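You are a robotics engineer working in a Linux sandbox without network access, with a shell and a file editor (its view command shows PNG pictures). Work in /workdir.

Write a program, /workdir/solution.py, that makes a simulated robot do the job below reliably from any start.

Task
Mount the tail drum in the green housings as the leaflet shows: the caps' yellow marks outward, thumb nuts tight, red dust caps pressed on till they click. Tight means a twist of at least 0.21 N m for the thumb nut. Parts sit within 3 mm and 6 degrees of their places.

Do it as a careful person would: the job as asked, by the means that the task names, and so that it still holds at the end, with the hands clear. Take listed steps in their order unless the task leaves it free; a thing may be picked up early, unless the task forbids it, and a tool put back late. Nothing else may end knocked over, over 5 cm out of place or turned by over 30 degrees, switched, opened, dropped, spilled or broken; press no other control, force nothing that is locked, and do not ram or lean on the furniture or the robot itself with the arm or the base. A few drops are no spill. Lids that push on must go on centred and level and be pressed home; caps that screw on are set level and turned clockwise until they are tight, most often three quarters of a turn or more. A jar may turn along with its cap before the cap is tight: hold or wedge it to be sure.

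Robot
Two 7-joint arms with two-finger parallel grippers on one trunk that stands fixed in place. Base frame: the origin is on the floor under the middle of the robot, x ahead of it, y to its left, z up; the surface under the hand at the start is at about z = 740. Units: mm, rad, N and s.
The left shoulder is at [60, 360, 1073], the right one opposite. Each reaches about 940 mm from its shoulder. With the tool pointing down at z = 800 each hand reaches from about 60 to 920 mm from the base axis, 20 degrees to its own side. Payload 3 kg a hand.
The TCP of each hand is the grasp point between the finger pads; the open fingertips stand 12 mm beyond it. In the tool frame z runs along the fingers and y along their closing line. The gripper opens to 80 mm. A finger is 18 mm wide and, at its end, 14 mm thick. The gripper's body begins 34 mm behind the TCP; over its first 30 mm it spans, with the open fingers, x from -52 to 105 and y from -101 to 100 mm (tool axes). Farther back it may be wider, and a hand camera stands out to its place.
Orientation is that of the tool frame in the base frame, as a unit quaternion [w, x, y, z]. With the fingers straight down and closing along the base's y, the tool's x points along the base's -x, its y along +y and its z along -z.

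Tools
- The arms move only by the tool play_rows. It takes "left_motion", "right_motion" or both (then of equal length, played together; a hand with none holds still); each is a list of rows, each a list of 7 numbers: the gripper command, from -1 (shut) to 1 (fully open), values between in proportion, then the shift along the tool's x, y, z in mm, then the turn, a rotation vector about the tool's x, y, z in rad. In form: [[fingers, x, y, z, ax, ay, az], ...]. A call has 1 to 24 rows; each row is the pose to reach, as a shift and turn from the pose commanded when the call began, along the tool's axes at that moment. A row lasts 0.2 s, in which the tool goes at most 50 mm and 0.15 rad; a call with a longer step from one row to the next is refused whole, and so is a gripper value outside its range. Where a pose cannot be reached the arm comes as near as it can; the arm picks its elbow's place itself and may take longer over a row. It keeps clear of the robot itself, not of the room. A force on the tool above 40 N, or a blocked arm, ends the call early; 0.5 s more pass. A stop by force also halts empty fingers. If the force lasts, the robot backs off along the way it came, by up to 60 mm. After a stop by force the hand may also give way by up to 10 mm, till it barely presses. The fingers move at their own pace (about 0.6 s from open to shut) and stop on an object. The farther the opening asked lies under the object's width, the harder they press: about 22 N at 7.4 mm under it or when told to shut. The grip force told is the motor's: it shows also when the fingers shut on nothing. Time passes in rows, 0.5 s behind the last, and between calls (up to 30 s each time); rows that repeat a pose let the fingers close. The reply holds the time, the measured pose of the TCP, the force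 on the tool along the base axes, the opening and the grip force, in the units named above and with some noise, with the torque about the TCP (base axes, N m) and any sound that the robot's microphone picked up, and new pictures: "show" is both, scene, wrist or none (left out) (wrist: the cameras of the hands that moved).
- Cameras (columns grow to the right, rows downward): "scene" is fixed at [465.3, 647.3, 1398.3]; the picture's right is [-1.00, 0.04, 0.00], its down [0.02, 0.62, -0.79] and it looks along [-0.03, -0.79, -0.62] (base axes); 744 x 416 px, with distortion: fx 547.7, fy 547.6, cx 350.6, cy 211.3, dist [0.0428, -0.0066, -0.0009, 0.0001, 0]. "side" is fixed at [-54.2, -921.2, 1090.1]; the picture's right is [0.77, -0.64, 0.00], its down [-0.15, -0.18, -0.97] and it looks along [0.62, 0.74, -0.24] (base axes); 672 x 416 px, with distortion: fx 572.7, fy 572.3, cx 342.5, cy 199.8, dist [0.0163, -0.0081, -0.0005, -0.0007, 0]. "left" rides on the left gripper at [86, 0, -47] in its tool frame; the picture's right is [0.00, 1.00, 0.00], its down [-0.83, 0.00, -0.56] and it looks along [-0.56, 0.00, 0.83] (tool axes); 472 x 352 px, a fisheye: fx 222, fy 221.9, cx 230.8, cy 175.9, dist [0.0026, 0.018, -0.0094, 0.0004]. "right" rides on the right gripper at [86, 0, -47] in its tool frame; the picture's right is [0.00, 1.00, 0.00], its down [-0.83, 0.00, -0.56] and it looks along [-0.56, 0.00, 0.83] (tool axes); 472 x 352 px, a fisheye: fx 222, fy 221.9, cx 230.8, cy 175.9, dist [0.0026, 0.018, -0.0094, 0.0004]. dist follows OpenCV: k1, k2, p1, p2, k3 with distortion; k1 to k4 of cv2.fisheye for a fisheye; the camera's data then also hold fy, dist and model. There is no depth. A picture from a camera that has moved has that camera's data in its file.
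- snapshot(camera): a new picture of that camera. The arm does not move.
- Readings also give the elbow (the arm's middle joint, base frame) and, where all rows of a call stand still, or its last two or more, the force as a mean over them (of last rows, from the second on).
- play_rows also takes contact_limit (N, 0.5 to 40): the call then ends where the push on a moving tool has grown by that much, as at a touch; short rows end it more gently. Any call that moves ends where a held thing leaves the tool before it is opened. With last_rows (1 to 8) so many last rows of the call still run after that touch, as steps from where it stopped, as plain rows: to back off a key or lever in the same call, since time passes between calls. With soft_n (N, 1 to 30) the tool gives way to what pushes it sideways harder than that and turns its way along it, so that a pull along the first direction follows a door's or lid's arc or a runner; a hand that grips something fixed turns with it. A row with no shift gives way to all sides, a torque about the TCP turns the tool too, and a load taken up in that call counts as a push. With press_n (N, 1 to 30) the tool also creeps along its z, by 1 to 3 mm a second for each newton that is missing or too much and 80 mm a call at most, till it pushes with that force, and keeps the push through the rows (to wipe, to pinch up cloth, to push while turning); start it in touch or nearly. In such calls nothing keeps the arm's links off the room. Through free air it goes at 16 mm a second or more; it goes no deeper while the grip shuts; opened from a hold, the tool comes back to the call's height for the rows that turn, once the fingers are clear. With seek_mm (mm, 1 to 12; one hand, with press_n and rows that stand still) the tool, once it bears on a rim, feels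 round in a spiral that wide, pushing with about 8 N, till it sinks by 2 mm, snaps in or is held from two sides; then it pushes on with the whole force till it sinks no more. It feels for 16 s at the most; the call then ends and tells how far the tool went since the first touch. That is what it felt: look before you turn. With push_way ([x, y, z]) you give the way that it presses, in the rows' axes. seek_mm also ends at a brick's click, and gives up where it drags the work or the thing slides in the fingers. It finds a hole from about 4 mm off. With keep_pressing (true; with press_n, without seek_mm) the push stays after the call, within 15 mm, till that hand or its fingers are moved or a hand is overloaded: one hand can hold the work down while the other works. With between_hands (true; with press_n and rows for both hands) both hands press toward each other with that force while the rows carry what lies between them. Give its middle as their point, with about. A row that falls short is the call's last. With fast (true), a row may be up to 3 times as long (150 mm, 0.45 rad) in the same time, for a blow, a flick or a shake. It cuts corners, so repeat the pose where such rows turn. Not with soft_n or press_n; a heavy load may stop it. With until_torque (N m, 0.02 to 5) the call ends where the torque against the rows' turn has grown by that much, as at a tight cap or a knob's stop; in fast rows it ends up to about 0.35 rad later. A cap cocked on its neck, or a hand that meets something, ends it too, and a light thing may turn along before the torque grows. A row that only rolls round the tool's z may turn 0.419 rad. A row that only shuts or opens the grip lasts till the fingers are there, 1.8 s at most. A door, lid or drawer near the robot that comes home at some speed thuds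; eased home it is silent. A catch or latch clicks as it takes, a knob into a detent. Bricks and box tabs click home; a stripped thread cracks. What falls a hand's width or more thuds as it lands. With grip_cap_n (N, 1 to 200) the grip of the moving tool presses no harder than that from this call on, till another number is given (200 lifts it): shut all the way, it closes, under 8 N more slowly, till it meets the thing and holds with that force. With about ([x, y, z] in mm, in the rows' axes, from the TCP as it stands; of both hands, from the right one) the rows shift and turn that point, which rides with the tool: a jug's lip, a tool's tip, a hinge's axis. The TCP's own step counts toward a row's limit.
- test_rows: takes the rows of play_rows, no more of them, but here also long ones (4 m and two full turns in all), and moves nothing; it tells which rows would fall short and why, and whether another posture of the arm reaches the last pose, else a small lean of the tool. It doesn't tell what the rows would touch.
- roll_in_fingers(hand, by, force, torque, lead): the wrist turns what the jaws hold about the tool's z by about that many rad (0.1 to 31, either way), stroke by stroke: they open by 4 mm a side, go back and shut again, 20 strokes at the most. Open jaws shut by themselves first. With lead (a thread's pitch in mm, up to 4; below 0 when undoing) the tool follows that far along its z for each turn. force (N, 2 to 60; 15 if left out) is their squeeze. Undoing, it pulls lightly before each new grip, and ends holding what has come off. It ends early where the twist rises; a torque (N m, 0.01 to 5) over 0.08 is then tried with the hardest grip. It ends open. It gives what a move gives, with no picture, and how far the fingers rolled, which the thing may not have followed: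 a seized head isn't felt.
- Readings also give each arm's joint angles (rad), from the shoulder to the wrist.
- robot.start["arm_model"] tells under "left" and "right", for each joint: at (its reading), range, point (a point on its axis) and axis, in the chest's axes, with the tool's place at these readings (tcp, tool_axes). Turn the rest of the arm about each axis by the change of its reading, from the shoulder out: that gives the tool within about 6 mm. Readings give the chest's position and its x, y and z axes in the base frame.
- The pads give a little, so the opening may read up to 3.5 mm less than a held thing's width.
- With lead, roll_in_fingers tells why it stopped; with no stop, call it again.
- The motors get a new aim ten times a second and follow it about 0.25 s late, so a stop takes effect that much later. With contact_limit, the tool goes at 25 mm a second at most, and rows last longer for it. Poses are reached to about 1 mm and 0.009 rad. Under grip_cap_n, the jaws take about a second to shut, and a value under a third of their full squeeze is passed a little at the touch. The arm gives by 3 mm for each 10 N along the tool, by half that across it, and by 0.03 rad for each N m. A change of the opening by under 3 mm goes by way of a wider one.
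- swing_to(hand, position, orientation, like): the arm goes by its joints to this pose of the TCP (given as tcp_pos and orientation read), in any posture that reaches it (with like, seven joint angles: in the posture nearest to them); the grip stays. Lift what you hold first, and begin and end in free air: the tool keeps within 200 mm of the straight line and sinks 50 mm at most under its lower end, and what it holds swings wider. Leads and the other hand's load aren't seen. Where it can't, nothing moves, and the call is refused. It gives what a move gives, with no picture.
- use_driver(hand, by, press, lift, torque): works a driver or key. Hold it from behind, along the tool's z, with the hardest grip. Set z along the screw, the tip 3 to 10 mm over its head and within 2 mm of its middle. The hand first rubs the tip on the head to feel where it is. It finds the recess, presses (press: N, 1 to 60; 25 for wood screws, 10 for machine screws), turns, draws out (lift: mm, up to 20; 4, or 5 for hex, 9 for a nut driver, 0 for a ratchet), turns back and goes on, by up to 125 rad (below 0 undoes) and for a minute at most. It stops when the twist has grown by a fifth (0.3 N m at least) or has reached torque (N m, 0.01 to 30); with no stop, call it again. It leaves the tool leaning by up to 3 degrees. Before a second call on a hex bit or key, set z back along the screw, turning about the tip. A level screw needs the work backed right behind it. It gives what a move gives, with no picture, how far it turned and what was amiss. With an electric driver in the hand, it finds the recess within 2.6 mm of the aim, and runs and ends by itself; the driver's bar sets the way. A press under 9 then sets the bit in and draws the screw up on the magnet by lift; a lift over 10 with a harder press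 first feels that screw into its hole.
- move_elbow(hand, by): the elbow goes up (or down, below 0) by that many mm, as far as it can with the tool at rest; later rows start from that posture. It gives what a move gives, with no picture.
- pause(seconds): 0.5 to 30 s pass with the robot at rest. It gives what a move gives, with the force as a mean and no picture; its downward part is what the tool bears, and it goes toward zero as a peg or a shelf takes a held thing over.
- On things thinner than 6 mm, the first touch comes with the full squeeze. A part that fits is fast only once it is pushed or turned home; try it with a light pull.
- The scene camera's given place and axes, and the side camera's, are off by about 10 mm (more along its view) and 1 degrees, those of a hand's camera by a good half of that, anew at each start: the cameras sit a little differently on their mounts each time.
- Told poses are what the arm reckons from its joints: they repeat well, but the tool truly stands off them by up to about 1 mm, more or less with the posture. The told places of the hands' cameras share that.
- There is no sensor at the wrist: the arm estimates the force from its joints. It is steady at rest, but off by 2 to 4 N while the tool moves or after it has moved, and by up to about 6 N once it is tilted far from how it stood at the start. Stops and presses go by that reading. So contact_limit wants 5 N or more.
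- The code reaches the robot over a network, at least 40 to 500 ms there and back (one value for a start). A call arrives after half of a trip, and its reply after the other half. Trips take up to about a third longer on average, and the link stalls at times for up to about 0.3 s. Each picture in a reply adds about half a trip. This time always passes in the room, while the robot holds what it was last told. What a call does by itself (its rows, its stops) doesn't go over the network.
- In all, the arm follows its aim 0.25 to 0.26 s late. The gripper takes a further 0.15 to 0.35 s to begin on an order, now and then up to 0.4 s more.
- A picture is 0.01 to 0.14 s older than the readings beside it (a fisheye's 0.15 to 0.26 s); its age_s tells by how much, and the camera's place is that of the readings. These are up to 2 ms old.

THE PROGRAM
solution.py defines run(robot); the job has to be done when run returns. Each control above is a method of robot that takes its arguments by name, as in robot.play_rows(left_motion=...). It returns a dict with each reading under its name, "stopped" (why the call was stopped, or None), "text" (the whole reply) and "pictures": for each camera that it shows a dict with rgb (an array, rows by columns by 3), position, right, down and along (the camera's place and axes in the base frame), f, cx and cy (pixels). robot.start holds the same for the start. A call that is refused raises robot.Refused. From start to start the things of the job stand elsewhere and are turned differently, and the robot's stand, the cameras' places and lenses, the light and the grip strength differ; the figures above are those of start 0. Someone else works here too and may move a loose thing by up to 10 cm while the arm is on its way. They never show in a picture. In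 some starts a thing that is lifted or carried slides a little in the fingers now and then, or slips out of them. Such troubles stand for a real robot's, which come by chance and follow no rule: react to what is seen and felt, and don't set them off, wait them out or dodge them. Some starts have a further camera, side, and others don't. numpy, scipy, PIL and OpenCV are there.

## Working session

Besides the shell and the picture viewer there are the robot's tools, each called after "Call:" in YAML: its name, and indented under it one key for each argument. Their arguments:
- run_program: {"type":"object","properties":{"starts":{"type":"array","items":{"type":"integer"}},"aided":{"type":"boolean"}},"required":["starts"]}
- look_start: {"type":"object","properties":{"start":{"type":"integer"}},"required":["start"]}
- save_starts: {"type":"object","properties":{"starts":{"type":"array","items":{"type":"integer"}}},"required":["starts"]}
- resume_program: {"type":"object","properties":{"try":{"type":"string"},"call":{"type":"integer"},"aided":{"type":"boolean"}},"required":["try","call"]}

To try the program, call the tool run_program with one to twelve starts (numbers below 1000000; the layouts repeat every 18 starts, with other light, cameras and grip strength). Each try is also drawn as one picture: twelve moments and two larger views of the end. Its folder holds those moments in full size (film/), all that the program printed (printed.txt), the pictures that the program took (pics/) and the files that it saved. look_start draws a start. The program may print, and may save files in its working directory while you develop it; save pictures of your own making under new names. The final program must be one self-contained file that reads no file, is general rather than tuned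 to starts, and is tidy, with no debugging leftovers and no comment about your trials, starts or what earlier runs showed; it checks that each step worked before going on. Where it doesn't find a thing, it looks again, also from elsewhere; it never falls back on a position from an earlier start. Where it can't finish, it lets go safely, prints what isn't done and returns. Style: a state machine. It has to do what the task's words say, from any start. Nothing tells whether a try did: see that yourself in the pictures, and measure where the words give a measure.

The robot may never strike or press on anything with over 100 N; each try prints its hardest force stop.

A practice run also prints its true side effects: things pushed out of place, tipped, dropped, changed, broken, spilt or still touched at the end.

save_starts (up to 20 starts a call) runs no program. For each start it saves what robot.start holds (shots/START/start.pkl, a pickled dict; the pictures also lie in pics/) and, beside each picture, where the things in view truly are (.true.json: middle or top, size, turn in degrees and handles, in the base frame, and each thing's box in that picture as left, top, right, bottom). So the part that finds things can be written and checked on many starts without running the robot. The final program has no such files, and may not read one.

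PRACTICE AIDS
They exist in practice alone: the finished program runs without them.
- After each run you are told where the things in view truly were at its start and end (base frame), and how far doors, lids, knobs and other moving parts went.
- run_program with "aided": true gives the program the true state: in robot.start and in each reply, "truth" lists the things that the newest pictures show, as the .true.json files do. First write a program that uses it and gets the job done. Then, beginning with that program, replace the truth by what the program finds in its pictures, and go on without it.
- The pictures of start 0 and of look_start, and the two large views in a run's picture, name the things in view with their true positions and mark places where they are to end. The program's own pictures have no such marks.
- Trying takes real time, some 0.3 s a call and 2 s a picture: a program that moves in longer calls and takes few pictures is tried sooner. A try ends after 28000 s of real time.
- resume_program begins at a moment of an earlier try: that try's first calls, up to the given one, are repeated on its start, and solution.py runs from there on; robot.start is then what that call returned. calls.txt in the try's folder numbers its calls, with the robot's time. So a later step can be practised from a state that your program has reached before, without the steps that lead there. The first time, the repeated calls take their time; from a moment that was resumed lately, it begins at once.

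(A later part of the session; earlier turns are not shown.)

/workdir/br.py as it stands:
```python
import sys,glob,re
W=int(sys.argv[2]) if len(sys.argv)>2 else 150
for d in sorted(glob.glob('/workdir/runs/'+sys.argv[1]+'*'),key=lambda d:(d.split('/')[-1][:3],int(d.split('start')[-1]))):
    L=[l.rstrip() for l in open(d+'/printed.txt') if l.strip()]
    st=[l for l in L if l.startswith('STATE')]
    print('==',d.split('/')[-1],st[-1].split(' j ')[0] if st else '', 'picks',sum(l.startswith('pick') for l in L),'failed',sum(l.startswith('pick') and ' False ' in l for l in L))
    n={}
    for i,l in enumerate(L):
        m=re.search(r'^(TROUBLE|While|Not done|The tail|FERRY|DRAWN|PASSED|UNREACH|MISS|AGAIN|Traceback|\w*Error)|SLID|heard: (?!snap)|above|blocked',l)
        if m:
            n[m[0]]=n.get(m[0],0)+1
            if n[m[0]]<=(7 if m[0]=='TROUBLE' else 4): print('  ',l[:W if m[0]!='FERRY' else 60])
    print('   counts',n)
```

Call:
run_program:
  starts: [76,77,78,79,80,81,82,83,84,85,86,87]

```text
start 76: the program ran to its end; ended at 1747 s after 633 calls; force stops 0; side effects: none; picture: runs/059_start76/film.png
truly, at the start (base frame, mm): tail drum middle [514.0, 255.0, 768.0], turned -93.0 degrees; drum shaft middle [400.0, -90.0, 768.0], turned -90.0 degrees; brass spacer middle [477.0, 114.0, 753.0], turned 161.0 degrees; ball bearing middle [423.0, 139.0, 760.0], turned 6.0 degrees; end disc middle [360.0, 156.0, 779.0], turned -118.0 degrees; housing cap middle [625.0, 191.0, 763.0], turned 121.0 degrees; brass spacer middle [357.0, -353.0, 753.0], turned 36.0 degrees; ball bearing middle [574.0, -281.0, 760.0], turned 101.0 degrees; end disc middle [429.0, -318.0, 780.0], turned -119.0 degrees; housing cap middle [585.0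, -392.0, 763.0], turned -9.0 degrees; dust cap middle [463.0, -108.0, 748.0], turned 86.0 degrees; thumb nut middle [686.0, 289.0, 747.0], turned 75.0 degrees; thumb nut middle [334.0, 97.0, 747.0], turned 95.0 degrees; dust cap middle [738.0, -310.0, 748.0], turned 83.0 degrees; thumb nut middle [336.0, -245.0, 747.0], turned 12.0 degrees; thumb nut middle [661.0, -102.0, 747.0], turned -95.0 degrees
truly, at the end (base frame, mm): tail drum middle [558.0, -28.0, 783.0], turned -90.0 degrees; drum shaft middle [558.0, -28.0, 783.0], turned 90.0 degrees; brass spacer middle [558.0, -79.0, 783.0], turned -90.0 degrees; ball bearing middle [558.0, -100.0, 784.0], turned -90.0 degrees; end disc middle [558.0, 55.0, 783.0], turned -90.0 degrees; housing cap middle [559.0, 47.0, 807.0], turned 90.0 degrees; brass spacer middle [558.0, 23.0, 783.0], turned -90.0 degrees; ball bearing middle [558.0, 43.0, 784.0], turned -90.0 degrees; end disc middle [557.0, -111.0, 784.0], turned -90.0 degrees; housing cap middle [557.0, -104.0, 807.0], turned -90.0 degrees; dust cap middle [557.0, -104.0, 828.0], turned 101.0 degrees; thumb nut middle [512.0, 48.0, 813.0], turned 4.0 degrees; thumb nut middle [604.0, 47.0, 813.0], turned 30.0 degrees; dust cap middle [559.0, 47.0, 828.0], turned 127.0 degrees; thumb nut middle [512.0, -104.0, 813.0], turned 2.0 degrees; thumb nut middle [604.0, -105.0, 813.0], turned 103.0 degrees

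start 77: the program ran to its end; ended at 2140 s after 694 calls; force stops 0; side effects: none; picture: runs/059_start77/film.png
truly, at the start (base frame, mm): tail drum middle [531.0, 255.0, 768.0], turned -23.0 degrees; drum shaft middle [369.0, -44.0, 768.0], turned -94.0 degrees; brass spacer middle [416.0, 201.0, 753.0], turned -119.0 degrees; ball bearing middle [456.0, 111.0, 760.0], turned -12.0 degrees; end disc middle [410.0, 245.0, 780.0], turned -90.0 degrees; housing cap middle [640.0, 218.0, 763.0], turned 170.0 degrees; brass spacer middle [687.0, -182.0, 753.0], turned 75.0 degrees; ball bearing middle [354.0, -386.0, 760.0], turned -54.0 degrees; end disc middle [419.0, -295.0, 780.0], turned -96.0 degrees; housing cap middle [526.0, -195.0, 763.0], turned 159.0 degrees; dust cap middle [483.0, 222.0, 748.0], turned -114.0 degrees; thumb nut middle [347.0, 377.0, 747.0], turned -33.0 degrees; thumb nut middle [672.0, 7.0, 747.0], turned -60.0 degrees; dust cap middle [623.0, -177.0, 748.0], turned 131.0 degrees; thumb nut middle [612.0, -254.0, 747.0], turned -85.0 degrees; thumb nut middle [690.0, -112.0, 747.0], turned 178.0 degrees
truly, at the end (base frame, mm): tail drum middle [559.0, 20.0, 783.0], turned -91.0 degrees; drum shaft middle [559.0, 20.0, 783.0], turned 89.0 degrees; brass spacer middle [558.0, -31.0, 783.0], turned 90.0 degrees; ball bearing middle [558.0, -51.0, 784.0], turned -91.0 degrees; end disc middle [560.0, 103.0, 783.0], turned -90.0 degrees; housing cap middle [560.0, 95.0, 807.0], turned 89.0 degrees; brass spacer middle [559.0, 71.0, 783.0], turned -91.0 degrees; ball bearing middle [559.0, 91.0, 784.0], turned 89.0 degrees; end disc middle [558.0, -63.0, 783.0], turned -91.0 degrees; housing cap middle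 [558.0, -56.0, 807.0], turned -90.0 degrees; dust cap middle [560.0, 95.0, 828.0], turned -147.0 degrees; thumb nut middle [512.0, -56.0, 813.0], turned -57.0 degrees; thumb nut middle [604.0, -57.0, 813.0], turned -37.0 degrees; dust cap middle [558.0, -56.0, 828.0], turned 160.0 degrees; thumb nut middle [513.0, 96.0, 813.0], turned -80.0 degrees; thumb nut middle [605.0, 95.0, 813.0], turned -116.0 degrees

start 78: the program ran to its end; ended at 1875 s after 709 calls; force stops 0; side effects: none; picture: runs/059_start78/film.png
truly, at the start (base frame, mm): tail drum middle [638.0, 287.0, 768.0], turned -80.0 degrees; drum shaft middle [363.0, 57.0, 768.0], turned -84.0 degrees; brass spacer middle [433.0, 223.0, 753.0], turned -154.0 degrees; ball bearing middle [556.0, 449.0, 760.0], turned 40.0 degrees; end disc middle [376.0, 331.0, 780.0], turned -91.0 degrees; housing cap middle [279.0, 357.0, 763.0], turned -180.0 degrees; brass spacer middle [310.0, -111.0, 753.0], turned 147.0 degrees; ball bearing middle [270.0, -9.0, 760.0], turned 65.0 degrees; end disc middle [334.0, -269.0, 780.0], turned -112.0 degrees; housing cap middle [469.0, -163.0, 763.0], turned -1.0 degrees; dust cap middle [484.0, 250.0, 748.0], turned 7.0 degrees; thumb nut middle [484.0, 290.0, 747.0], turned -169.0 degrees; thumb nut middle [636.0, 76.0, 747.0], turned 29.0 degrees; dust cap middle [623.0, -75.0, 748.0], turned -4.0 degrees; thumb nut middle [531.0, -157.0, 747.0], turned -7.0 degrees; thumb nut middle [622.0, 24.0, 747.0], turned 99.0 degrees
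truly, at the end (base frame, mm): tail drum middle [508.0, 71.0, 783.0], turned -90.0 degrees; drum shaft middle [508.0, 70.0, 783.0], turned 90.0 degrees; brass spacer middle [508.0, 122.0, 783.0], turned 90.0 degrees; ball bearing middle [508.0, 141.0, 784.0], turned -90.0 degrees; end disc middle [508.0, 153.0, 783.0], turned -90.0 degrees; housing cap middle [508.0, -5.0, 807.0], turned -90.0 degrees; brass spacer middle [508.0, 20.0, 783.0], turned 90.0 degrees; ball bearing middle [508.0, -1.0, 784.0], turned -90.0 degrees; end disc middle [508.0, -13.0, 783.0], turned -90.0 degrees; housing cap middle [508.0, 145.0, 807.0], turned 90.0 degrees; dust cap middle [508.0, 145.0, 828.0], turned -22.0 degrees; thumb nut middle [554.0, 146.0, 813.0], turned 133.0 degrees; thumb nut middle [462.0, -6.0, 813.0], turned -137.0 degrees; dust cap middle [508.0, -5.0, 828.0], turned -50.0 degrees; thumb nut middle [462.0, 146.0, 813.0], turned -37.0 degrees; thumb nut middle [554.0, -6.0, 813.0], turned -37.0 degrees

start 79: the program ran to its end; ended at 1854 s after 679 calls; force stops 0; side effects: none; picture: runs/059_start79/film.png
truly, at the start (base frame, mm): tail drum middle [381.0, 14.0, 786.0], turned -97.0 degrees; drum shaft middle [362.0, -145.0, 768.0], turned -97.0 degrees; brass spacer middle [615.0, 83.0, 753.0], turned -111.0 degrees; ball bearing middle [336.0, 273.0, 760.0], turned 154.0 degrees; end disc middle [410.0, 145.0, 780.0], turned -90.0 degrees; housing cap middle [420.0, 97.0, 763.0], turned -89.0 degrees; brass spacer middle [597.0, -415.0, 753.0], turned 15.0 degrees; ball bearing middle [340.0, -362.0, 760.0], turned 81.0 degrees; end disc middle [410.0, -405.0, 780.0], turned -90.0 degrees; housing cap middle [537.0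, -305.0, 763.0], turned -32.0 degrees; dust cap middle [449.0, 9.0, 748.0], turned 111.0 degrees; thumb nut middle [562.0, 188.0, 747.0], turned 116.0 degrees; thumb nut middle [538.0, 269.0, 747.0], turned 155.0 degrees; dust cap middle [345.0, -267.0, 748.0], turned -171.0 degrees; thumb nut middle [438.0, -475.0, 747.0], turned 65.0 degrees; thumb nut middle [675.0, -117.0, 747.0], turned -10.0 degrees
truly, at the end (base frame, mm): tail drum middle [559.0, -82.0, 783.0], turned -90.0 degrees; drum shaft middle [559.0, -80.0, 783.0], turned 90.0 degrees; brass spacer middle [559.0, -133.0, 783.0], turned 90.0 degrees; ball bearing middle [559.0, -152.0, 784.0], turned -90.0 degrees; end disc middle [560.0, 2.0, 784.0], turned -90.0 degrees; housing cap middle [559.0, -157.0, 807.0], turned -90.0 degrees; brass spacer middle [559.0, -31.0, 783.0], turned -90.0 degrees; ball bearing middle [560.0, -10.0, 784.0], turned 90.0 degrees; end disc middle [559.0, -164.0, 784.0], turned -90.0 degrees; housing cap middle [559.0, -6.0, 807.0], turned 90.0 degrees; dust cap middle [559.0, -157.0, 828.0], turned 66.0 degrees; thumb nut middle [514.0, -5.0, 813.0], turned 53.0 degrees; thumb nut middle [606.0, -5.0, 813.0], turned 97.0 degrees; dust cap middle [559.0, -6.0, 828.0], turned -144.0 degrees; thumb nut middle [605.0, -157.0, 813.0], turned 67.0 degrees; thumb nut middle [513.0, -157.0, 813.0], turned 50.0 degrees

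start 80: the program ran to its end; ended at 273 s after 110 calls; force stops 1, the hardest at 40 N; side effects: none; picture: runs/059_start80/film.png
truly, at the start (base frame, mm): tail drum middle [583.0, 290.0, 768.0], turned -73.0 degrees; drum shaft middle [414.0, -109.0, 768.0], turned -91.0 degrees; brass spacer middle [687.0, 126.0, 753.0], turned 37.0 degrees; ball bearing middle [360.0, 265.0, 760.0], turned 15.0 degrees; end disc middle [410.0, 195.0, 780.0], turned -90.0 degrees; housing cap middle [519.0, 181.0, 763.0], turned 96.0 degrees; brass spacer middle [351.0, -221.0, 753.0], turned 51.0 degrees; ball bearing middle [342.0, -143.0, 760.0], turned 172.0 degrees; end disc middle [410.0, -339.0, 780.0], turned -90.0 degrees; housing cap middle [602.0, -199.0, 763.0], turned -106.0 degrees; dust cap middle [451.0, 125.0, 748.0], turned 107.0 degrees; thumb nut middle [673.0, 194.0, 747.0], turned 20.0 degrees; thumb nut middle [505.0, 274.0, 747.0], turned -14.0 degrees; dust cap middle [668.0, -31.0, 748.0], turned 56.0 degrees; thumb nut middle [435.0, -397.0, 747.0], turned 150.0 degrees; thumb nut middle [513.0, -303.0, 747.0], turned 144.0 degrees
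truly, at the end (base frame, mm): tail drum middle [721.0, 254.0, 768.0], turned -60.0 degrees; drum shaft middle [414.0, -109.0, 768.0], turned -91.0 degrees; brass spacer middle [482.0, -192.0, 753.0], turned 30.0 degrees; ball bearing middle [360.0, 265.0, 760.0], turned 15.0 degrees; end disc middle [410.0, 195.0, 780.0], turned -90.0 degrees; housing cap middle [519.0, 181.0, 763.0], turned 96.0 degrees; brass spacer middle [351.0, -221.0, 753.0], turned 51.0 degrees; ball bearing middle [342.0, -143.0, 760.0], turned 172.0 degrees; end disc middle [410.0, -339.0, 780.0], turned -90.0 degrees; housing cap middle [602.0, -199.0, 763.0], turned -106.0 degrees; dust cap middle [451.0, 125.0, 748.0], turned 107.0 degrees; thumb nut middle [673.0, 194.0, 747.0], turned 20.0 degrees; thumb nut middle [505.0, 274.0, 747.0], turned -14.0 degrees; dust cap middle [668.0, -31.0, 748.0], turned 56.0 degrees; thumb nut middle [435.0, -397.0, 747.0], turned 150.0 degrees; thumb nut middle [513.0, -303.0, 747.0], turned 144.0 degrees

start 81: the program ran to its end; ended at 1964 s after 675 calls; force stops 0; side effects: none; picture: runs/059_start81/film.png
truly, at the start (base frame, mm): tail drum middle [525.0, 301.0, 768.0], turned 67.0 degrees; drum shaft middle [426.0, -72.0, 768.0], turned -91.0 degrees; brass spacer middle [645.0, 259.0, 753.0], turned -90.0 degrees; ball bearing middle [359.0, 343.0, 760.0], turned 174.0 degrees; end disc middle [410.0, 167.0, 780.0], turned -82.0 degrees; housing cap middle [528.0, 173.0, 763.0], turned 130.0 degrees; brass spacer middle [426.0, -438.0, 753.0], turned -142.0 degrees; ball bearing middle [428.0, -203.0, 760.0], turned -78.0 degrees; end disc middle [354.0, -371.0, 780.0], turned -103.0 degrees; housing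 cap middle [327.0, -170.0, 763.0], turned -174.0 degrees; dust cap middle [333.0, 256.0, 748.0], turned 103.0 degrees; thumb nut middle [674.0, 307.0, 747.0], turned -29.0 degrees; thumb nut middle [669.0, 126.0, 747.0], turned 61.0 degrees; dust cap middle [397.0, -401.0, 748.0], turned 88.0 degrees; thumb nut middle [606.0, -193.0, 747.0], turned 121.0 degrees; thumb nut middle [669.0, -184.0, 747.0], turned -83.0 degrees
truly, at the end (base frame, mm): tail drum middle [558.0, -29.0, 783.0], turned 90.0 degrees; drum shaft middle [558.0, -30.0, 783.0], turned 90.0 degrees; brass spacer middle [558.0, -80.0, 783.0], turned 90.0 degrees; ball bearing middle [558.0, 43.0, 784.0], turned -90.0 degrees; end disc middle [558.0, 54.0, 783.0], turned -90.0 degrees; housing cap middle [558.0, -104.0, 807.0], turned -90.0 degrees; brass spacer middle [558.0, 22.0, 783.0], turned -90.0 degrees; ball bearing middle [558.0, -100.0, 784.0], turned 90.0 degrees; end disc middle [558.0, -112.0, 784.0], turned -90.0 degrees; housing cap middle [558.0, 46.0, 807.0], turned 90.0 degrees; dust cap middle [558.0, 46.0, 828.0], turned 31.0 degrees; thumb nut middle [512.0, 47.0, 813.0], turned -100.0 degrees; thumb nut middle [604.0, 47.0, 813.0], turned -56.0 degrees; dust cap middle [558.0, -104.0, 828.0], turned -137.0 degrees; thumb nut middle [512.0, -105.0, 813.0], turned 112.0 degrees; thumb nut middle [604.0, -105.0, 813.0], turned -12.0 degrees

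start 82: the program ran to its end; ended at 2057 s after 813 calls; force stops 0; side effects: none; picture: runs/059_start82/film.png
truly, at the start (base frame, mm): tail drum middle [411.0, 145.0, 786.0], turned -94.0 degrees; drum shaft middle [400.0, -15.0, 768.0], turned -94.0 degrees; brass spacer middle [372.0, 322.0, 753.0], turned 134.0 degrees; ball bearing middle [506.0, 360.0, 760.0], turned 104.0 degrees; end disc middle [400.0, 226.0, 780.0], turned -99.0 degrees; housing cap middle [608.0, 303.0, 763.0], turned 157.0 degrees; brass spacer middle [519.0, -358.0, 753.0], turned 7.0 degrees; ball bearing middle [494.0, -164.0, 760.0], turned -59.0 degrees; end disc middle [354.0, -294.0, 780.0], turned -92.0 degrees; housing cap middle [427.0, -366.0, 763.0], turned 95.0 degrees; dust cap middle [532.0, 236.0, 748.0], turned 140.0 degrees; thumb nut middle [347.0, 335.0, 747.0], turned -154.0 degrees; thumb nut middle [675.0, 186.0, 747.0], turned 138.0 degrees; dust cap middle [328.0, -39.0, 748.0], turned 122.0 degrees; thumb nut middle [604.0, -305.0, 747.0], turned 158.0 degrees; thumb nut middle [662.0, 5.0, 747.0], turned 102.0 degrees
truly, at the end (base frame, mm): tail drum middle [559.0, 19.0, 783.0], turned -91.0 degrees; drum shaft middle [559.0, 20.0, 783.0], turned 89.0 degrees; brass spacer middle [558.0, -32.0, 783.0], turned 89.0 degrees; ball bearing middle [559.0, 90.0, 784.0], turned -91.0 degrees; end disc middle [560.0, 103.0, 784.0], turned -91.0 degrees; housing cap middle [560.0, 95.0, 807.0], turned 89.0 degrees; brass spacer middle [559.0, 70.0, 783.0], turned 89.0 degrees; ball bearing middle [558.0, -52.0, 784.0], turned 89.0 degrees; end disc middle [558.0, -64.0, 783.0], turned -91.0 degrees; housing cap middle [558.0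, -56.0, 807.0], turned -90.0 degrees; dust cap middle [560.0, 95.0, 828.0], turned 109.0 degrees; thumb nut middle [512.0, -56.0, 813.0], turned 137.0 degrees; thumb nut middle [514.0, 96.0, 813.0], turned 26.0 degrees; dust cap middle [558.0, -56.0, 828.0], turned 121.0 degrees; thumb nut middle [606.0, 95.0, 813.0], turned 177.0 degrees; thumb nut middle [604.0, -57.0, 813.0], turned 105.0 degrees

start 83: the program ran to its end; ended at 1999 s after 654 calls; force stops 0; side effects: none; picture: runs/059_start83/film.png
truly, at the start (base frame, mm): tail drum middle [411.0, 219.0, 768.0], turned -100.0 degrees; drum shaft middle [343.0, -162.0, 768.0], turned -87.0 degrees; brass spacer middle [602.0, 221.0, 753.0], turned -24.0 degrees; ball bearing middle [593.0, 129.0, 760.0], turned -105.0 degrees; end disc middle [353.0, 74.0, 780.0], turned -91.0 degrees; housing cap middle [487.0, 75.0, 763.0], turned 102.0 degrees; brass spacer middle [375.0, -301.0, 753.0], turned 37.0 degrees; ball bearing middle [285.0, -482.0, 760.0], turned 66.0 degrees; end disc middle [355.0, -442.0, 780.0], turned -92.0 degrees; housing cap middle [477.0, -403.0, 763.0], turned 166.0 degrees; dust cap middle [371.0, 228.0, 748.0], turned 84.0 degrees; thumb nut middle [350.0, 232.0, 747.0], turned -30.0 degrees; thumb nut middle [522.0, 225.0, 747.0], turned -144.0 degrees; dust cap middle [454.0, -271.0, 748.0], turned 44.0 degrees; thumb nut middle [627.0, -110.0, 747.0], turned -108.0 degrees; thumb nut middle [289.0, -327.0, 747.0], turned -131.0 degrees
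truly, at the end (base frame, mm): tail drum middle [509.0, -131.0, 783.0], turned -91.0 degrees; drum shaft middle [509.0, -130.0, 783.0], turned 89.0 degrees; brass spacer middle [509.0, -80.0, 783.0], turned -91.0 degrees; ball bearing middle [509.0, -59.0, 784.0], turned 89.0 degrees; end disc middle [509.0, -48.0, 784.0], turned -91.0 degrees; housing cap middle [510.0, -56.0, 807.0], turned 89.0 degrees; brass spacer middle [508.0, -182.0, 783.0], turned -90.0 degrees; ball bearing middle [508.0, -202.0, 784.0], turned -91.0 degrees; end disc middle [508.0, -214.0, 783.0], turned -91.0 degrees; housing cap middle [508.0, -206.0, 807.0], turned -90.0 degrees; dust cap middle [510.0, -56.0, 828.0], turned 69.0 degrees; thumb nut middle [555.0, -55.0, 813.0], turned -99.0 degrees; thumb nut middle [463.0, -54.0, 813.0], turned 164.0 degrees; dust cap middle [508.0, -206.0, 828.0], turned 43.0 degrees; thumb nut middle [462.0, -206.0, 813.0], turned -57.0 degrees; thumb nut middle [554.0, -207.0, 813.0], turned -98.0 degrees

start 84: the program ran to its end; ended at 1974 s after 729 calls; force stops 0; side effects: none; picture: runs/059_start84/film.png
truly, at the start (base frame, mm): tail drum middle [494.0, 183.0, 768.0], turned 123.0 degrees; drum shaft middle [338.0, -97.0, 768.0], turned -92.0 degrees; brass spacer middle [344.0, 341.0, 753.0], turned -25.0 degrees; ball bearing middle [484.0, 296.0, 760.0], turned -81.0 degrees; end disc middle [360.0, 195.0, 780.0], turned -90.0 degrees; housing cap middle [421.0, 289.0, 763.0], turned 180.0 degrees; brass spacer middle [631.0, -50.0, 753.0], turned -68.0 degrees; ball bearing middle [531.0, -404.0, 760.0], turned -4.0 degrees; end disc middle [341.0, -335.0, 780.0], turned -95.0 degrees; housing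 cap middle [498.0, -238.0, 763.0], turned -27.0 degrees; dust cap middle [450.0, 112.0, 748.0], turned 75.0 degrees; thumb nut middle [574.0, 202.0, 747.0], turned -38.0 degrees; thumb nut middle [283.0, 180.0, 747.0], turned -19.0 degrees; dust cap middle [416.0, -202.0, 748.0], turned 159.0 degrees; thumb nut middle [264.0, -171.0, 747.0], turned 179.0 degrees; thumb nut middle [650.0, -286.0, 747.0], turned -134.0 degrees
truly, at the end (base frame, mm): tail drum middle [507.0, -27.0, 783.0], turned 90.0 degrees; drum shaft middle [507.0, -28.0, 783.0], turned 90.0 degrees; brass spacer middle [508.0, 24.0, 783.0], turned 90.0 degrees; ball bearing middle [508.0, 43.0, 784.0], turned -90.0 degrees; end disc middle [508.0, 55.0, 784.0], turned -91.0 degrees; housing cap middle [508.0, 48.0, 807.0], turned 89.0 degrees; brass spacer middle [507.0, -78.0, 783.0], turned -91.0 degrees; ball bearing middle [507.0, -99.0, 784.0], turned -90.0 degrees; end disc middle [507.0, -111.0, 784.0], turned -90.0 degrees; housing cap middle [507.0, -103.0, 807.0], turned -90.0 degrees; dust cap middle [507.0, -103.0, 828.0], turned 19.0 degrees; thumb nut middle [462.0, 48.0, 813.0], turned -97.0 degrees; thumb nut middle [461.0, -104.0, 813.0], turned -79.0 degrees; dust cap middle [508.0, 48.0, 828.0], turned 148.0 degrees; thumb nut middle [554.0, 47.0, 813.0], turned -178.0 degrees; thumb nut middle [553.0, -105.0, 813.0], turned -106.0 degrees

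start 85: the program ran to its end; ended at 2198 s after 748 calls; force stops 0; side effects: none; picture: runs/059_start85/film.png
truly, at the start (base frame, mm): tail drum middle [461.0, 111.0, 786.0], turned -85.0 degrees; drum shaft middle [474.0, -48.0, 768.0], turned -85.0 degrees; brass spacer middle [665.0, 331.0, 753.0], turned -43.0 degrees; ball bearing middle [452.0, 381.0, 760.0], turned -17.0 degrees; end disc middle [463.0, 243.0, 780.0], turned -101.0 degrees; housing cap middle [640.0, 206.0, 763.0], turned 89.0 degrees; brass spacer middle [390.0, -82.0, 753.0], turned 1.0 degrees; ball bearing middle [585.0, -313.0, 760.0], turned 102.0 degrees; end disc middle [485.0, -352.0, 780.0], turned -66.0 degrees; housing cap middle [604.0, -171.0, 763.0], turned -20.0 degrees; dust cap middle [593.0, 379.0, 748.0], turned -32.0 degrees; thumb nut middle [783.0, 247.0, 747.0], turned 48.0 degrees; thumb nut middle [724.0, 96.0, 747.0], turned 142.0 degrees; dust cap middle [467.0, -194.0, 748.0], turned -54.0 degrees; thumb nut middle [602.0, -266.0, 747.0], turned 1.0 degrees; thumb nut middle [674.0, -200.0, 747.0], turned 176.0 degrees
truly, at the end (base frame, mm): tail drum middle [609.0, 20.0, 783.0], turned -91.0 degrees; drum shaft middle [609.0, 20.0, 783.0], turned 89.0 degrees; brass spacer middle [610.0, 71.0, 783.0], turned 89.0 degrees; ball bearing middle [610.0, 91.0, 784.0], turned -90.0 degrees; end disc middle [610.0, 102.0, 783.0], turned -90.0 degrees; housing cap middle [609.0, -57.0, 807.0], turned -90.0 degrees; brass spacer middle [609.0, -31.0, 783.0], turned -90.0 degrees; ball bearing middle [608.0, -53.0, 784.0], turned 89.0 degrees; end disc middle [609.0, -64.0, 783.0], turned -90.0 degrees; housing cap middle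 [610.0, 95.0, 807.0], turned 90.0 degrees; dust cap middle [610.0, 95.0, 828.0], turned -78.0 degrees; thumb nut middle [562.0, -56.0, 813.0], turned -153.0 degrees; thumb nut middle [654.0, -57.0, 813.0], turned 165.0 degrees; dust cap middle [609.0, -57.0, 828.0], turned -25.0 degrees; thumb nut middle [656.0, 95.0, 813.0], turned 5.0 degrees; thumb nut middle [564.0, 96.0, 813.0], turned 177.0 degrees

start 86: the program ran to its end; ended at 1921 s after 689 calls; force stops 1, the hardest at 40 N; side effects: none; picture: runs/059_start86/film.png
truly, at the start (base frame, mm): tail drum middle [367.0, 45.0, 786.0], turned -84.0 degrees; drum shaft middle [383.0, -114.0, 768.0], turned -84.0 degrees; brass spacer middle [548.0, 262.0, 753.0], turned -178.0 degrees; ball bearing middle [413.0, 237.0, 760.0], turned -28.0 degrees; end disc middle [348.0, 139.0, 780.0], turned -91.0 degrees; housing cap middle [528.0, 141.0, 763.0], turned -109.0 degrees; brass spacer middle [536.0, -454.0, 753.0], turned -149.0 degrees; ball bearing middle [287.0, -36.0, 760.0], turned 111.0 degrees; end disc middle [350.0, -349.0, 780.0], turned -100.0 degrees; housing cap middle [500.0, -318.0, 763.0], turned 68.0 degrees; dust cap middle [611.0, 56.0, 748.0], turned 16.0 degrees; thumb nut middle [291.0, 65.0, 747.0], turned 154.0 degrees; thumb nut middle [329.0, 303.0, 747.0], turned -129.0 degrees; dust cap middle [272.0, -78.0, 748.0], turned -107.0 degrees; thumb nut middle [337.0, -418.0, 747.0], turned -61.0 degrees; thumb nut middle [281.0, -254.0, 747.0], turned -18.0 degrees
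truly, at the end (base frame, mm): tail drum middle [508.0, -80.0, 783.0], turned -91.0 degrees; drum shaft middle [508.0, -79.0, 783.0], turned 89.0 degrees; brass spacer middle [509.0, -29.0, 783.0], turned -91.0 degrees; ball bearing middle [507.0, -151.0, 784.0], turned 89.0 degrees; end disc middle [509.0, 3.0, 783.0], turned -91.0 degrees; housing cap middle [509.0, -4.0, 807.0], turned 89.0 degrees; brass spacer middle [508.0, -131.0, 783.0], turned 89.0 degrees; ball bearing middle [509.0, -8.0, 784.0], turned -91.0 degrees; end disc middle [507.0, -163.0, 783.0], turned -91.0 degrees; housing cap middle [507.0, -155.0, 807.0], turned -90.0 degrees; dust cap middle [507.0, -155.0, 828.0], turned 105.0 degrees; thumb nut middle [463.0, -3.0, 813.0], turned 168.0 degrees; thumb nut middle [461.0, -155.0, 813.0], turned 172.0 degrees; dust cap middle [509.0, -4.0, 828.0], turned -93.0 degrees; thumb nut middle [553.0, -156.0, 813.0], turned 122.0 degrees; thumb nut middle [555.0, -4.0, 813.0], turned -15.0 degrees

start 87: the program ran to its end; ended at 1894 s after 695 calls; force stops 1, the hardest at 40 N; side effects: none; picture: runs/059_start87/film.png
truly, at the start (base frame, mm): tail drum middle [551.0, 322.0, 768.0], turned -71.0 degrees; drum shaft middle [337.0, -3.0, 768.0], turned -78.0 degrees; brass spacer middle [283.0, 304.0, 753.0], turned 82.0 degrees; ball bearing middle [481.0, 291.0, 760.0], turned -146.0 degrees; end disc middle [372.0, 253.0, 780.0], turned -93.0 degrees; housing cap middle [574.0, 232.0, 763.0], turned -83.0 degrees; brass spacer middle [459.0, -297.0, 753.0], turned 52.0 degrees; ball bearing middle [462.0, -173.0, 760.0], turned -174.0 degrees; end disc middle [351.0, -256.0, 780.0], turned -71.0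 degrees; housing cap middle [622.0, -238.0, 763.0], turned 111.0 degrees; dust cap middle [535.0, 430.0, 748.0], turned -71.0 degrees; thumb nut middle [339.0, 467.0, 747.0], turned -176.0 degrees; thumb nut middle [445.0, 265.0, 747.0], turned -63.0 degrees; dust cap middle [410.0, -38.0, 748.0], turned -43.0 degrees; thumb nut middle [510.0, -102.0, 747.0], turned 137.0 degrees; thumb nut middle [614.0, -146.0, 747.0], turned 95.0 degrees
truly, at the end (base frame, mm): tail drum middle [507.0, 71.0, 783.0], turned -90.0 degrees; drum shaft middle [507.0, 72.0, 783.0], turned 90.0 degrees; brass spacer middle [507.0, 20.0, 783.0], turned -90.0 degrees; ball bearing middle [507.0, 142.0, 784.0], turned 90.0 degrees; end disc middle [507.0, 155.0, 783.0], turned -90.0 degrees; housing cap middle [506.0, -5.0, 807.0], turned -90.0 degrees; brass spacer middle [507.0, 122.0, 783.0], turned -90.0 degrees; ball bearing middle [506.0, -1.0, 784.0], turned 90.0 degrees; end disc middle [507.0, -13.0, 783.0], turned -90.0 degrees; housing cap middle [507.0, 147.0, 807.0], turned 90.0 degrees; dust cap middle [507.0, 147.0, 828.0], turned -131.0 degrees; thumb nut middle [552.0, -5.0, 813.0], turned 103.0 degrees; thumb nut middle [461.0, 147.0, 813.0], turned -115.0 degrees; dust cap middle [506.0, -5.0, 828.0], turned 4.0 degrees; thumb nut middle [460.0, -5.0, 813.0], turned 128.0 degrees; thumb nut middle [553.0, 147.0, 813.0], turned 74.0 degrees
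```

```bash
cd /workdir && python br.py 059 130
```

```text
== 059_start76 STATE FINISH t1742 call 626 picks 21 failed 2
   FERRY put down bearing [ 565.03 -201.75  759.8 ]
      hold v48 drum SLID [-4.1   0.    1.56] firm [0.79 0.35 1.23] free [0.41 0.33 1.28] ax [0.   0.04 0.31] 0.47
      hold v73 bearing SLID [ 1.21  0.   -0.18] firm [0.3  0.54 3.49] free [0.7  0.56 3.25] ax [-0.   -0.   -0.55] 0.76
   FERRY put down nut [ 718.24 -259.74  747.18]
   AGAIN nut [ 718.24 -259.74  747.18] -> (array([ 720.93, -258.99,  747.64]), array([-0., -0.,  1.]), 0.6)
   FERRY put down dust cap [ 408.62 -222.08  747.61]
   AGAIN dust cap [ 408.62 -222.08  747.61] -> (array([ 409.89, -220.8 ,  748.19]), array([-0.,  0.,  1.]), 0.65)
   The tail drum is mounted.
   counts {'FERRY': 3, 'SLID': 2, 'AGAIN': 2, 'The tail': 1}
== 059_start77 STATE FINISH t2131 call 687 picks 27 failed 7
   FERRY put down spacer [ 346.63 -223.9   753.64]
   FERRY put down spacer [ 670.75 -235.45  752.77]
   FERRY put down bearing [ 718.1  -283.96  759.57]
   AGAIN bearing [454.76 110.9  760.03] -> (array([454.75, 111.53, 759.82]), array([ 0.98, -0.2 ,  0.  ]), 0.55)
   UNREACHABLE left [346. 377. 756.] (row 22: joint 4 at its end ; short by 54.0 mm and 0.0 rad; another posture of the arm reaches t
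   UNREACHABLE left [346. 377. 756.] (row 22: joint 4 at its end ; short by 54.0 mm and 0.0 rad; another posture of the arm reaches t
   UNREACHABLE left [346. 378. 756.] (row 21: joint 4 at its end ; short by 58.0 mm and 0.0 rad; another posture of the arm reaches t
   UNREACHABLE left [346. 378. 756.] (row 20: the arm would meet the robot's body; short by 16.0 mm and 0.087 rad; another posture of
   FERRY put down nut [ 347.71 -224.45  748.22]
   AGAIN nut [ 347.71 -224.45  748.22] -> (array([ 345.77, -223.6 ,  747.31]), array([0., 0., 1.]), 0.67)
   The tail drum is mounted.
   counts {'FERRY': 4, 'AGAIN': 2, 'UNREACH': 6, 'The tail': 1}
== 059_start78 STATE FINISH t1869 call 702 picks 27 failed 6
   FERRY put down spacer [ 597.94 -172.75  752.91]
   FERRY put down bearing [ 549.57 -221.19  759.81]
   AGAIN spacer [ 309.39 -109.77  753.02] -> (array([ 393.5 , -116.42,  752.95]), array([ 0.87,  0.49, -0.  ]), 0.62)
   UNREACHABLE right [279. 357. 768.] (row 19: the arm would meet the other arm; short by 35.0 mm and 0.052 rad; another posture of t
   UNREACHABLE right [279. 357. 768.] (row 19: the arm would meet the other arm; short by 37.0 mm and 0.052 rad; another posture of t
   UNREACHABLE right [279. 357. 768.] (row 17: the arm would meet the other arm; short by 22.0 mm and 0.07 rad; another posture of th
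   UNREACHABLE right [279. 357. 768.] (row 16: the arm would meet the other arm; short by 16.0 mm and 0.087 rad; another posture of t
      hold v108 cap SLID [11.81  0.   25.01] firm [-0.29  0.85 -0.  ] free [-0.32  0.98 -0.03] ax [ 0.03  0.04 -0.01] 0.66
   FERRY put down cap [ 668.64 -172.54  740.2 ]
   AGAIN cap [ 668.64 -172.54  740.2 ] -> (array([ 669.74, -171.6 ,  739.81]), array([-0.,  0.,  1.]), 0.63)
   FERRY put down nut [ 583.96 -174.61  748.08]
   AGAIN nut [ 583.96 -174.61  748.08] -> (array([ 582.87, -173.06,  747.53]), array([-0.,  0.,  1.]), 0.6)
      hold v143 nut SLID [0.19 0.   8.56] firm [-0.13  0.78  0.51] free [-0.46  0.86  0.73] ax [ 1.88 -0.01  0.03] 0.68
   AGAIN nut [ 525.29 -172.04  747.41] -> (array([ 524.53, -170.33,  747.25]), array([0., 0., 1.]), 0.65)
   The tail drum is mounted.
   counts {'FERRY': 5, 'AGAIN': 4, 'UNREACH': 4, 'SLID': 2, 'The tail': 1}
== 059_start79 STATE FINISH t1848 call 672 picks 26 failed 5
   FERRY put down spacer [ 419.76 -239.86  753.54]
   FERRY put down bearing [ 635.66 -323.97  759.67]
   AGAIN bearing [ 635.66 -323.97  759.67] -> (array([ 633.2 , -313.83,  759.97]), array([ 1.  , -0.01,  0.  ]), 0.51)
   FERRY put down nut [ 622.79 -324.11  747.49]
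   AGAIN nut [ 622.79 -324.11  747.49] -> (array([ 622.01, -324.57,  747.47]), array([-0., -0.,  1.]), 0.64)
   FERRY put down nut [ 478.56 -325.31  747.06]
   AGAIN nut [ 478.56 -325.31  747.06] -> (array([ 477.55, -326.32,  747.06]), array([-0.01, -0.  ,  1.  ]), 0.67)
   AGAIN dust cap [ 418.36 -230.08  748.02] -> (array([ 416.51, -230.88,  748.14]), array([ 0., -0.,  1.]), 0.67)
   The tail drum is mounted.
   counts {'FERRY': 5, 'AGAIN': 4, 'The tail': 1}
== 059_start80 STATE FINISH t251 call 98 picks 5 failed 3
   FERRY put down spacer [ 480.41 -189.82  753.13]
   AGAIN shaft [ 782.63 -235.5   748.02] -> (array([627.69, -79.89, 767.96]), array([ 0.01, -1.  , -0.  ]), 0.32)
   AGAIN shaft [627.69 -79.89 767.96] -> (array([768.8 ,  12.97, 748.02]), array([ 0.22, -0.98,  0.  ]), 0.4)
   TROUBLE While putting the shaft through the drum: a move was stopped in row 17 (right hand): the force on the tool passed its limi
   TROUBLE While putting the shaft through the drum: no shaft is seen within reach. t148 call 65 views 42
   AGAIN shaft [488.35 354.94 768.09] -> (array([511.62, 372.24, 767.97]), array([ 1.,  0., -0.]), 0.27)
   TROUBLE While putting the shaft through the drum: no shaft is seen within reach. t186 call 77 views 49
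   TROUBLE While putting the shaft through the drum: no shaft is seen within reach. t202 call 83 views 53
   TROUBLE While putting the shaft through the drum: no shaft is seen within reach. t216 call 87 views 57
   AGAIN shaft [481.66 355.49 768.11] -> None
   TROUBLE While putting the shaft through the drum: a shaft is not where it was. t251 call 98 views 64
   Not done: putting the shaft through the drum; putting on the spacers and bearings; setting the drum into the housings; fitting the
   FERRY put down drum [720.46 254.07 767.84]
   counts {'FERRY': 2, 'AGAIN': 4, 'TROUBLE': 6, 'Not done': 1}
== 059_start81 STATE FINISH t1956 call 668 picks 22 failed 2
   FERRY put down spacer [ 490.03 -272.63  752.79]
   FERRY put down spacer [ 538.07 -224.82  752.97]
   FERRY put down bearing [ 490.35 -188.71  760.27]
   AGAIN spacer [ 490.03 -272.63  752.79] -> (array([ 481.23, -272.78,  753.  ]), array([-0.,  1.,  0.]), 0.58)
      [530 t1525] play_rows stopped in row 10 (right hand): the held thing left the tool ['heard: thud']
   TROUBLE While fitting and tightening the thumb nuts: the nut slipped out of the fingers. t1527 call 531 views 143
   AGAIN nut [ 667.1  -179.94  747.36] -> (array([ 668.09, -180.76,  747.51]), array([-0., -0.,  1.]), 0.6)
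   The tail drum is mounted.
   counts {'FERRY': 3, 'AGAIN': 2, 'heard: ': 1, 'TROUBLE': 1, 'The tail': 1}
== 059_start82 STATE FINISH t2051 call 806 picks 42 failed 22
   FERRY put down spacer [ 634.43 -223.47  753.24]
   AGAIN spacer [371.89 322.05 752.97] -> (array([371.6 , 322.38, 752.97]), array([-0.7 ,  0.71,  0.  ]), 0.47)
   AGAIN spacer [371.6  322.38 752.97] -> (array([371.78, 321.86, 753.02]), array([-0.7 ,  0.72,  0.  ]), 0.45)
   AGAIN spacer [371.78 321.86 753.02] -> (array([371.28, 321.95, 753.04]), array([-0.7 ,  0.72,  0.  ]), 0.46)
   AGAIN spacer [371.28 321.95 753.04] -> (array([371.68, 322.22, 753.06]), array([-0.66,  0.75,  0.  ]), 0.44)
   TROUBLE While taking up the drum: a spacer could not be moved. t137 call 66 views 47
   TROUBLE While taking up the drum: a spacer could not be moved. t223 call 112 views 73
   TROUBLE While taking up the drum: a spacer could not be moved. t302 call 154 views 99
      hold v118 spacer SLID [ 0.3   0.   13.04] firm [ 0.05 -0.03  1.65] free [0.34 0.02 1.4 ] ax [-0.  0. -0.] 0.43
   FERRY put down spacer [ 550.07 -211.86  754.9 ]
   FERRY put down bearing [ 441.61 -223.46  760.13]
   FERRY put down nut [ 430.76 -224.82  747.13]
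   The tail drum is mounted.
   counts {'FERRY': 4, 'AGAIN': 22, 'TROUBLE': 3, 'SLID': 1, 'The tail': 1}
== 059_start83 STATE FINISH t1993 call 649 picks 23 failed 3
   FERRY put down spacer [619.81  -2.53 752.82]
   FERRY put down nut [ 645.82 -374.01  747.75]
   AGAIN nut [ 645.82 -374.01  747.75] -> (array([ 645.72, -374.65,  747.76]), array([-0.01, -0.  ,  1.  ]), 0.58)
   FERRY put down nut [ 584.63 -373.91  746.39]
   AGAIN nut [ 584.63 -373.91  746.39] -> (array([ 644.82, -301.36,  747.54]), array([ 0., -0.,  1.]), 0.63)
   FERRY put down dust cap [ 596.63 -375.64  747.76]
   AGAIN dust cap [ 596.63 -375.64  747.76] -> (array([ 595.7 , -377.16,  748.13]), array([0., 0., 1.]), 0.62)
   The tail drum is mounted.
   counts {'FERRY': 4, 'AGAIN': 3, 'The tail': 1}
== 059_start84 STATE FINISH t1967 call 722 picks 25 failed 4
   FERRY put down spacer [ 406.46 -153.87  753.71]
   TROUBLE While taking up the drum: the spacer slipped out of the fingers. t144 call 54 views 34
   AGAIN spacer [ 412.1  -151.45  753.  ] -> (array([ 411.16, -153.29,  753.22]), array([-0.,  1., -0.]), 0.52)
   FERRY put down spacer [ 597.27 -176.03  753.64]
   AGAIN spacer [672.32 -43.5  753.07] -> (array([672.27, -46.61, 753.27]), array([ 0.98,  0.19, -0.  ]), 0.5)
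   FERRY put down bearing [ 418.02 -248.23  760.77]
      hold v87 bearing SLID [ 0.85  0.   -0.27] firm [-0.21  0.77  2.62] free [-0.58  0.8   2.87] ax [ 0.01 -0.   -0.63] 0.75
   MISS bearing 1
   MISS bearing 1
   FERRY put down dust cap [ 426.82 -248.44  748.16]
   AGAIN dust cap [ 426.82 -248.44  748.16] -> (array([ 428.73, -245.96,  748.03]), array([-0., -0.,  1.]), 0.66)
   The tail drum is mounted.
   counts {'FERRY': 4, 'TROUBLE': 1, 'AGAIN': 3, 'SLID': 1, 'MISS': 2, 'The tail': 1}
== 059_start85 STATE FINISH t2188 call 741 picks 29 failed 7
   FERRY put down spacer [ 517.08 -225.78  755.71]
   FERRY put down bearing [ 397.53 -201.46  760.55]
      hold v105 cap SLID [ 0.6   0.   32.78] firm [-0.71 -0.03  2.57] free [-0.7  -0.05  2.57] ax [0.2 0.  0. ] 0.73
      [283 t601] play_rows stopped in row 9 (left hand): the held thing left the tool ['heard: thud']
   TROUBLE While fitting and tightening the thumb nuts: the nut slipped out of the fingers. t603 call 284 views 110
   TROUBLE While fitting and tightening the thumb nuts: the nut slipped out of the fingers. t643 call 299 views 120
   AGAIN nut [ 673.68 -200.94  747.37] -> (array([ 673.49, -202.28,  747.34]), array([-0., -0.,  1.]), 0.59)
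   AGAIN nut [ 601.34 -267.42  747.27] -> (array([ 547.95, -255.47,  747.48]), array([0., 0., 1.]), 0.67)
   AGAIN nut [766.42 253.42 754.16] -> (array([766.81, 253.67, 754.54]), array([-0.92,  0.4 ,  0.  ]), 0.65)
   TROUBLE While fitting and tightening the thumb nuts: the nut slipped out of the fingers. t1345 call 482 views 159
   AGAIN nut [782.99 254.03 747.58] -> (array([783.  , 253.73, 747.77]), array([-0.,  0.,  1.]), 0.58)
      [574 t1689] play_rows stopped in row 10 (left hand): the held thing left the tool ['heard: thud']
   TROUBLE While fitting and tightening the thumb nuts: the nut slipped out of the fingers. t1691 call 575 views 181
   PASSED right nut [0.48 0.   9.58] [ 0.  0. -1.] 26.7
      hold v195 nut SLID [0.48 0.   9.58] firm [ 0.03  0.63 -1.32] free [ 0.34  0.6  -1.49] ax [ 3.04 -0.    0.08] 0.78
   FERRY put down nut [ 744.57 -225.24  747.64]
   The tail drum is mounted.
   counts {'FERRY': 3, 'SLID': 2, 'heard: ': 2, 'TROUBLE': 4, 'AGAIN': 6, 'PASSED': 1, 'The tail': 1}
== 059_start86 STATE FINISH t1915 call 682 picks 24 failed 6
   FERRY put down spacer [ 309.48 -156.1   753.71]
   TROUBLE While taking up the drum: the spacer slipped out of the fingers. t111 call 42 views 31
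   AGAIN spacer [ 304.67 -158.53  752.99] -> (array([ 304.65, -157.75,  753.09]), array([-0.5 ,  0.86,  0.  ]), 0.5)
   AGAIN spacer [ 517.07 -465.76  752.52] -> (array([ 515.87, -464.88,  752.66]), array([0., 0., 1.]), 0.45)
   UNREACHABLE right [ 335. -417.  756.] (row 12: joint 4 at its end ; short by 47.0 mm and 0.0 rad; another posture of the arm reach
   UNREACHABLE right [ 335. -417.  756.] (row 12: joint 4 at its end ; short by 53.0 mm and 0.0 rad; another posture of the arm reach
   The tail drum is mounted.
   counts {'FERRY': 1, 'TROUBLE': 1, 'AGAIN': 2, 'UNREACH': 2, 'The tail': 1}
== 059_start87 STATE FINISH t1887 call 688 picks 24 failed 3
   FERRY put down spacer [ 536.05 -172.75  753.42]
   FERRY put down spacer [ 393.2  -161.4   753.08]
   FERRY put down bearing [ 501.68 -233.05  760.81]
   AGAIN spacer [ 393.2  -161.4   753.08] -> (array([ 388.1 , -153.52,  752.97]), array([ 0.87,  0.5 , -0.  ]), 0.69)
   MISS bearing 1
   FERRY put down cap [ 490.28 -184.32  740.07]
   AGAIN cap [ 490.28 -184.32  740.07] -> (array([ 489.38, -183.2 ,  739.71]), array([-0.,  0.,  1.]), 0.61)
   AGAIN dust cap [ 413.41 -173.44  747.81] -> (array([ 413.47, -174.04,  747.99]), array([-0.,  0.,  1.]), 0.71)
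   The tail drum is mounted.
   counts {'FERRY': 5, 'AGAIN': 3, 'MISS': 1, 'The tail': 1}
```

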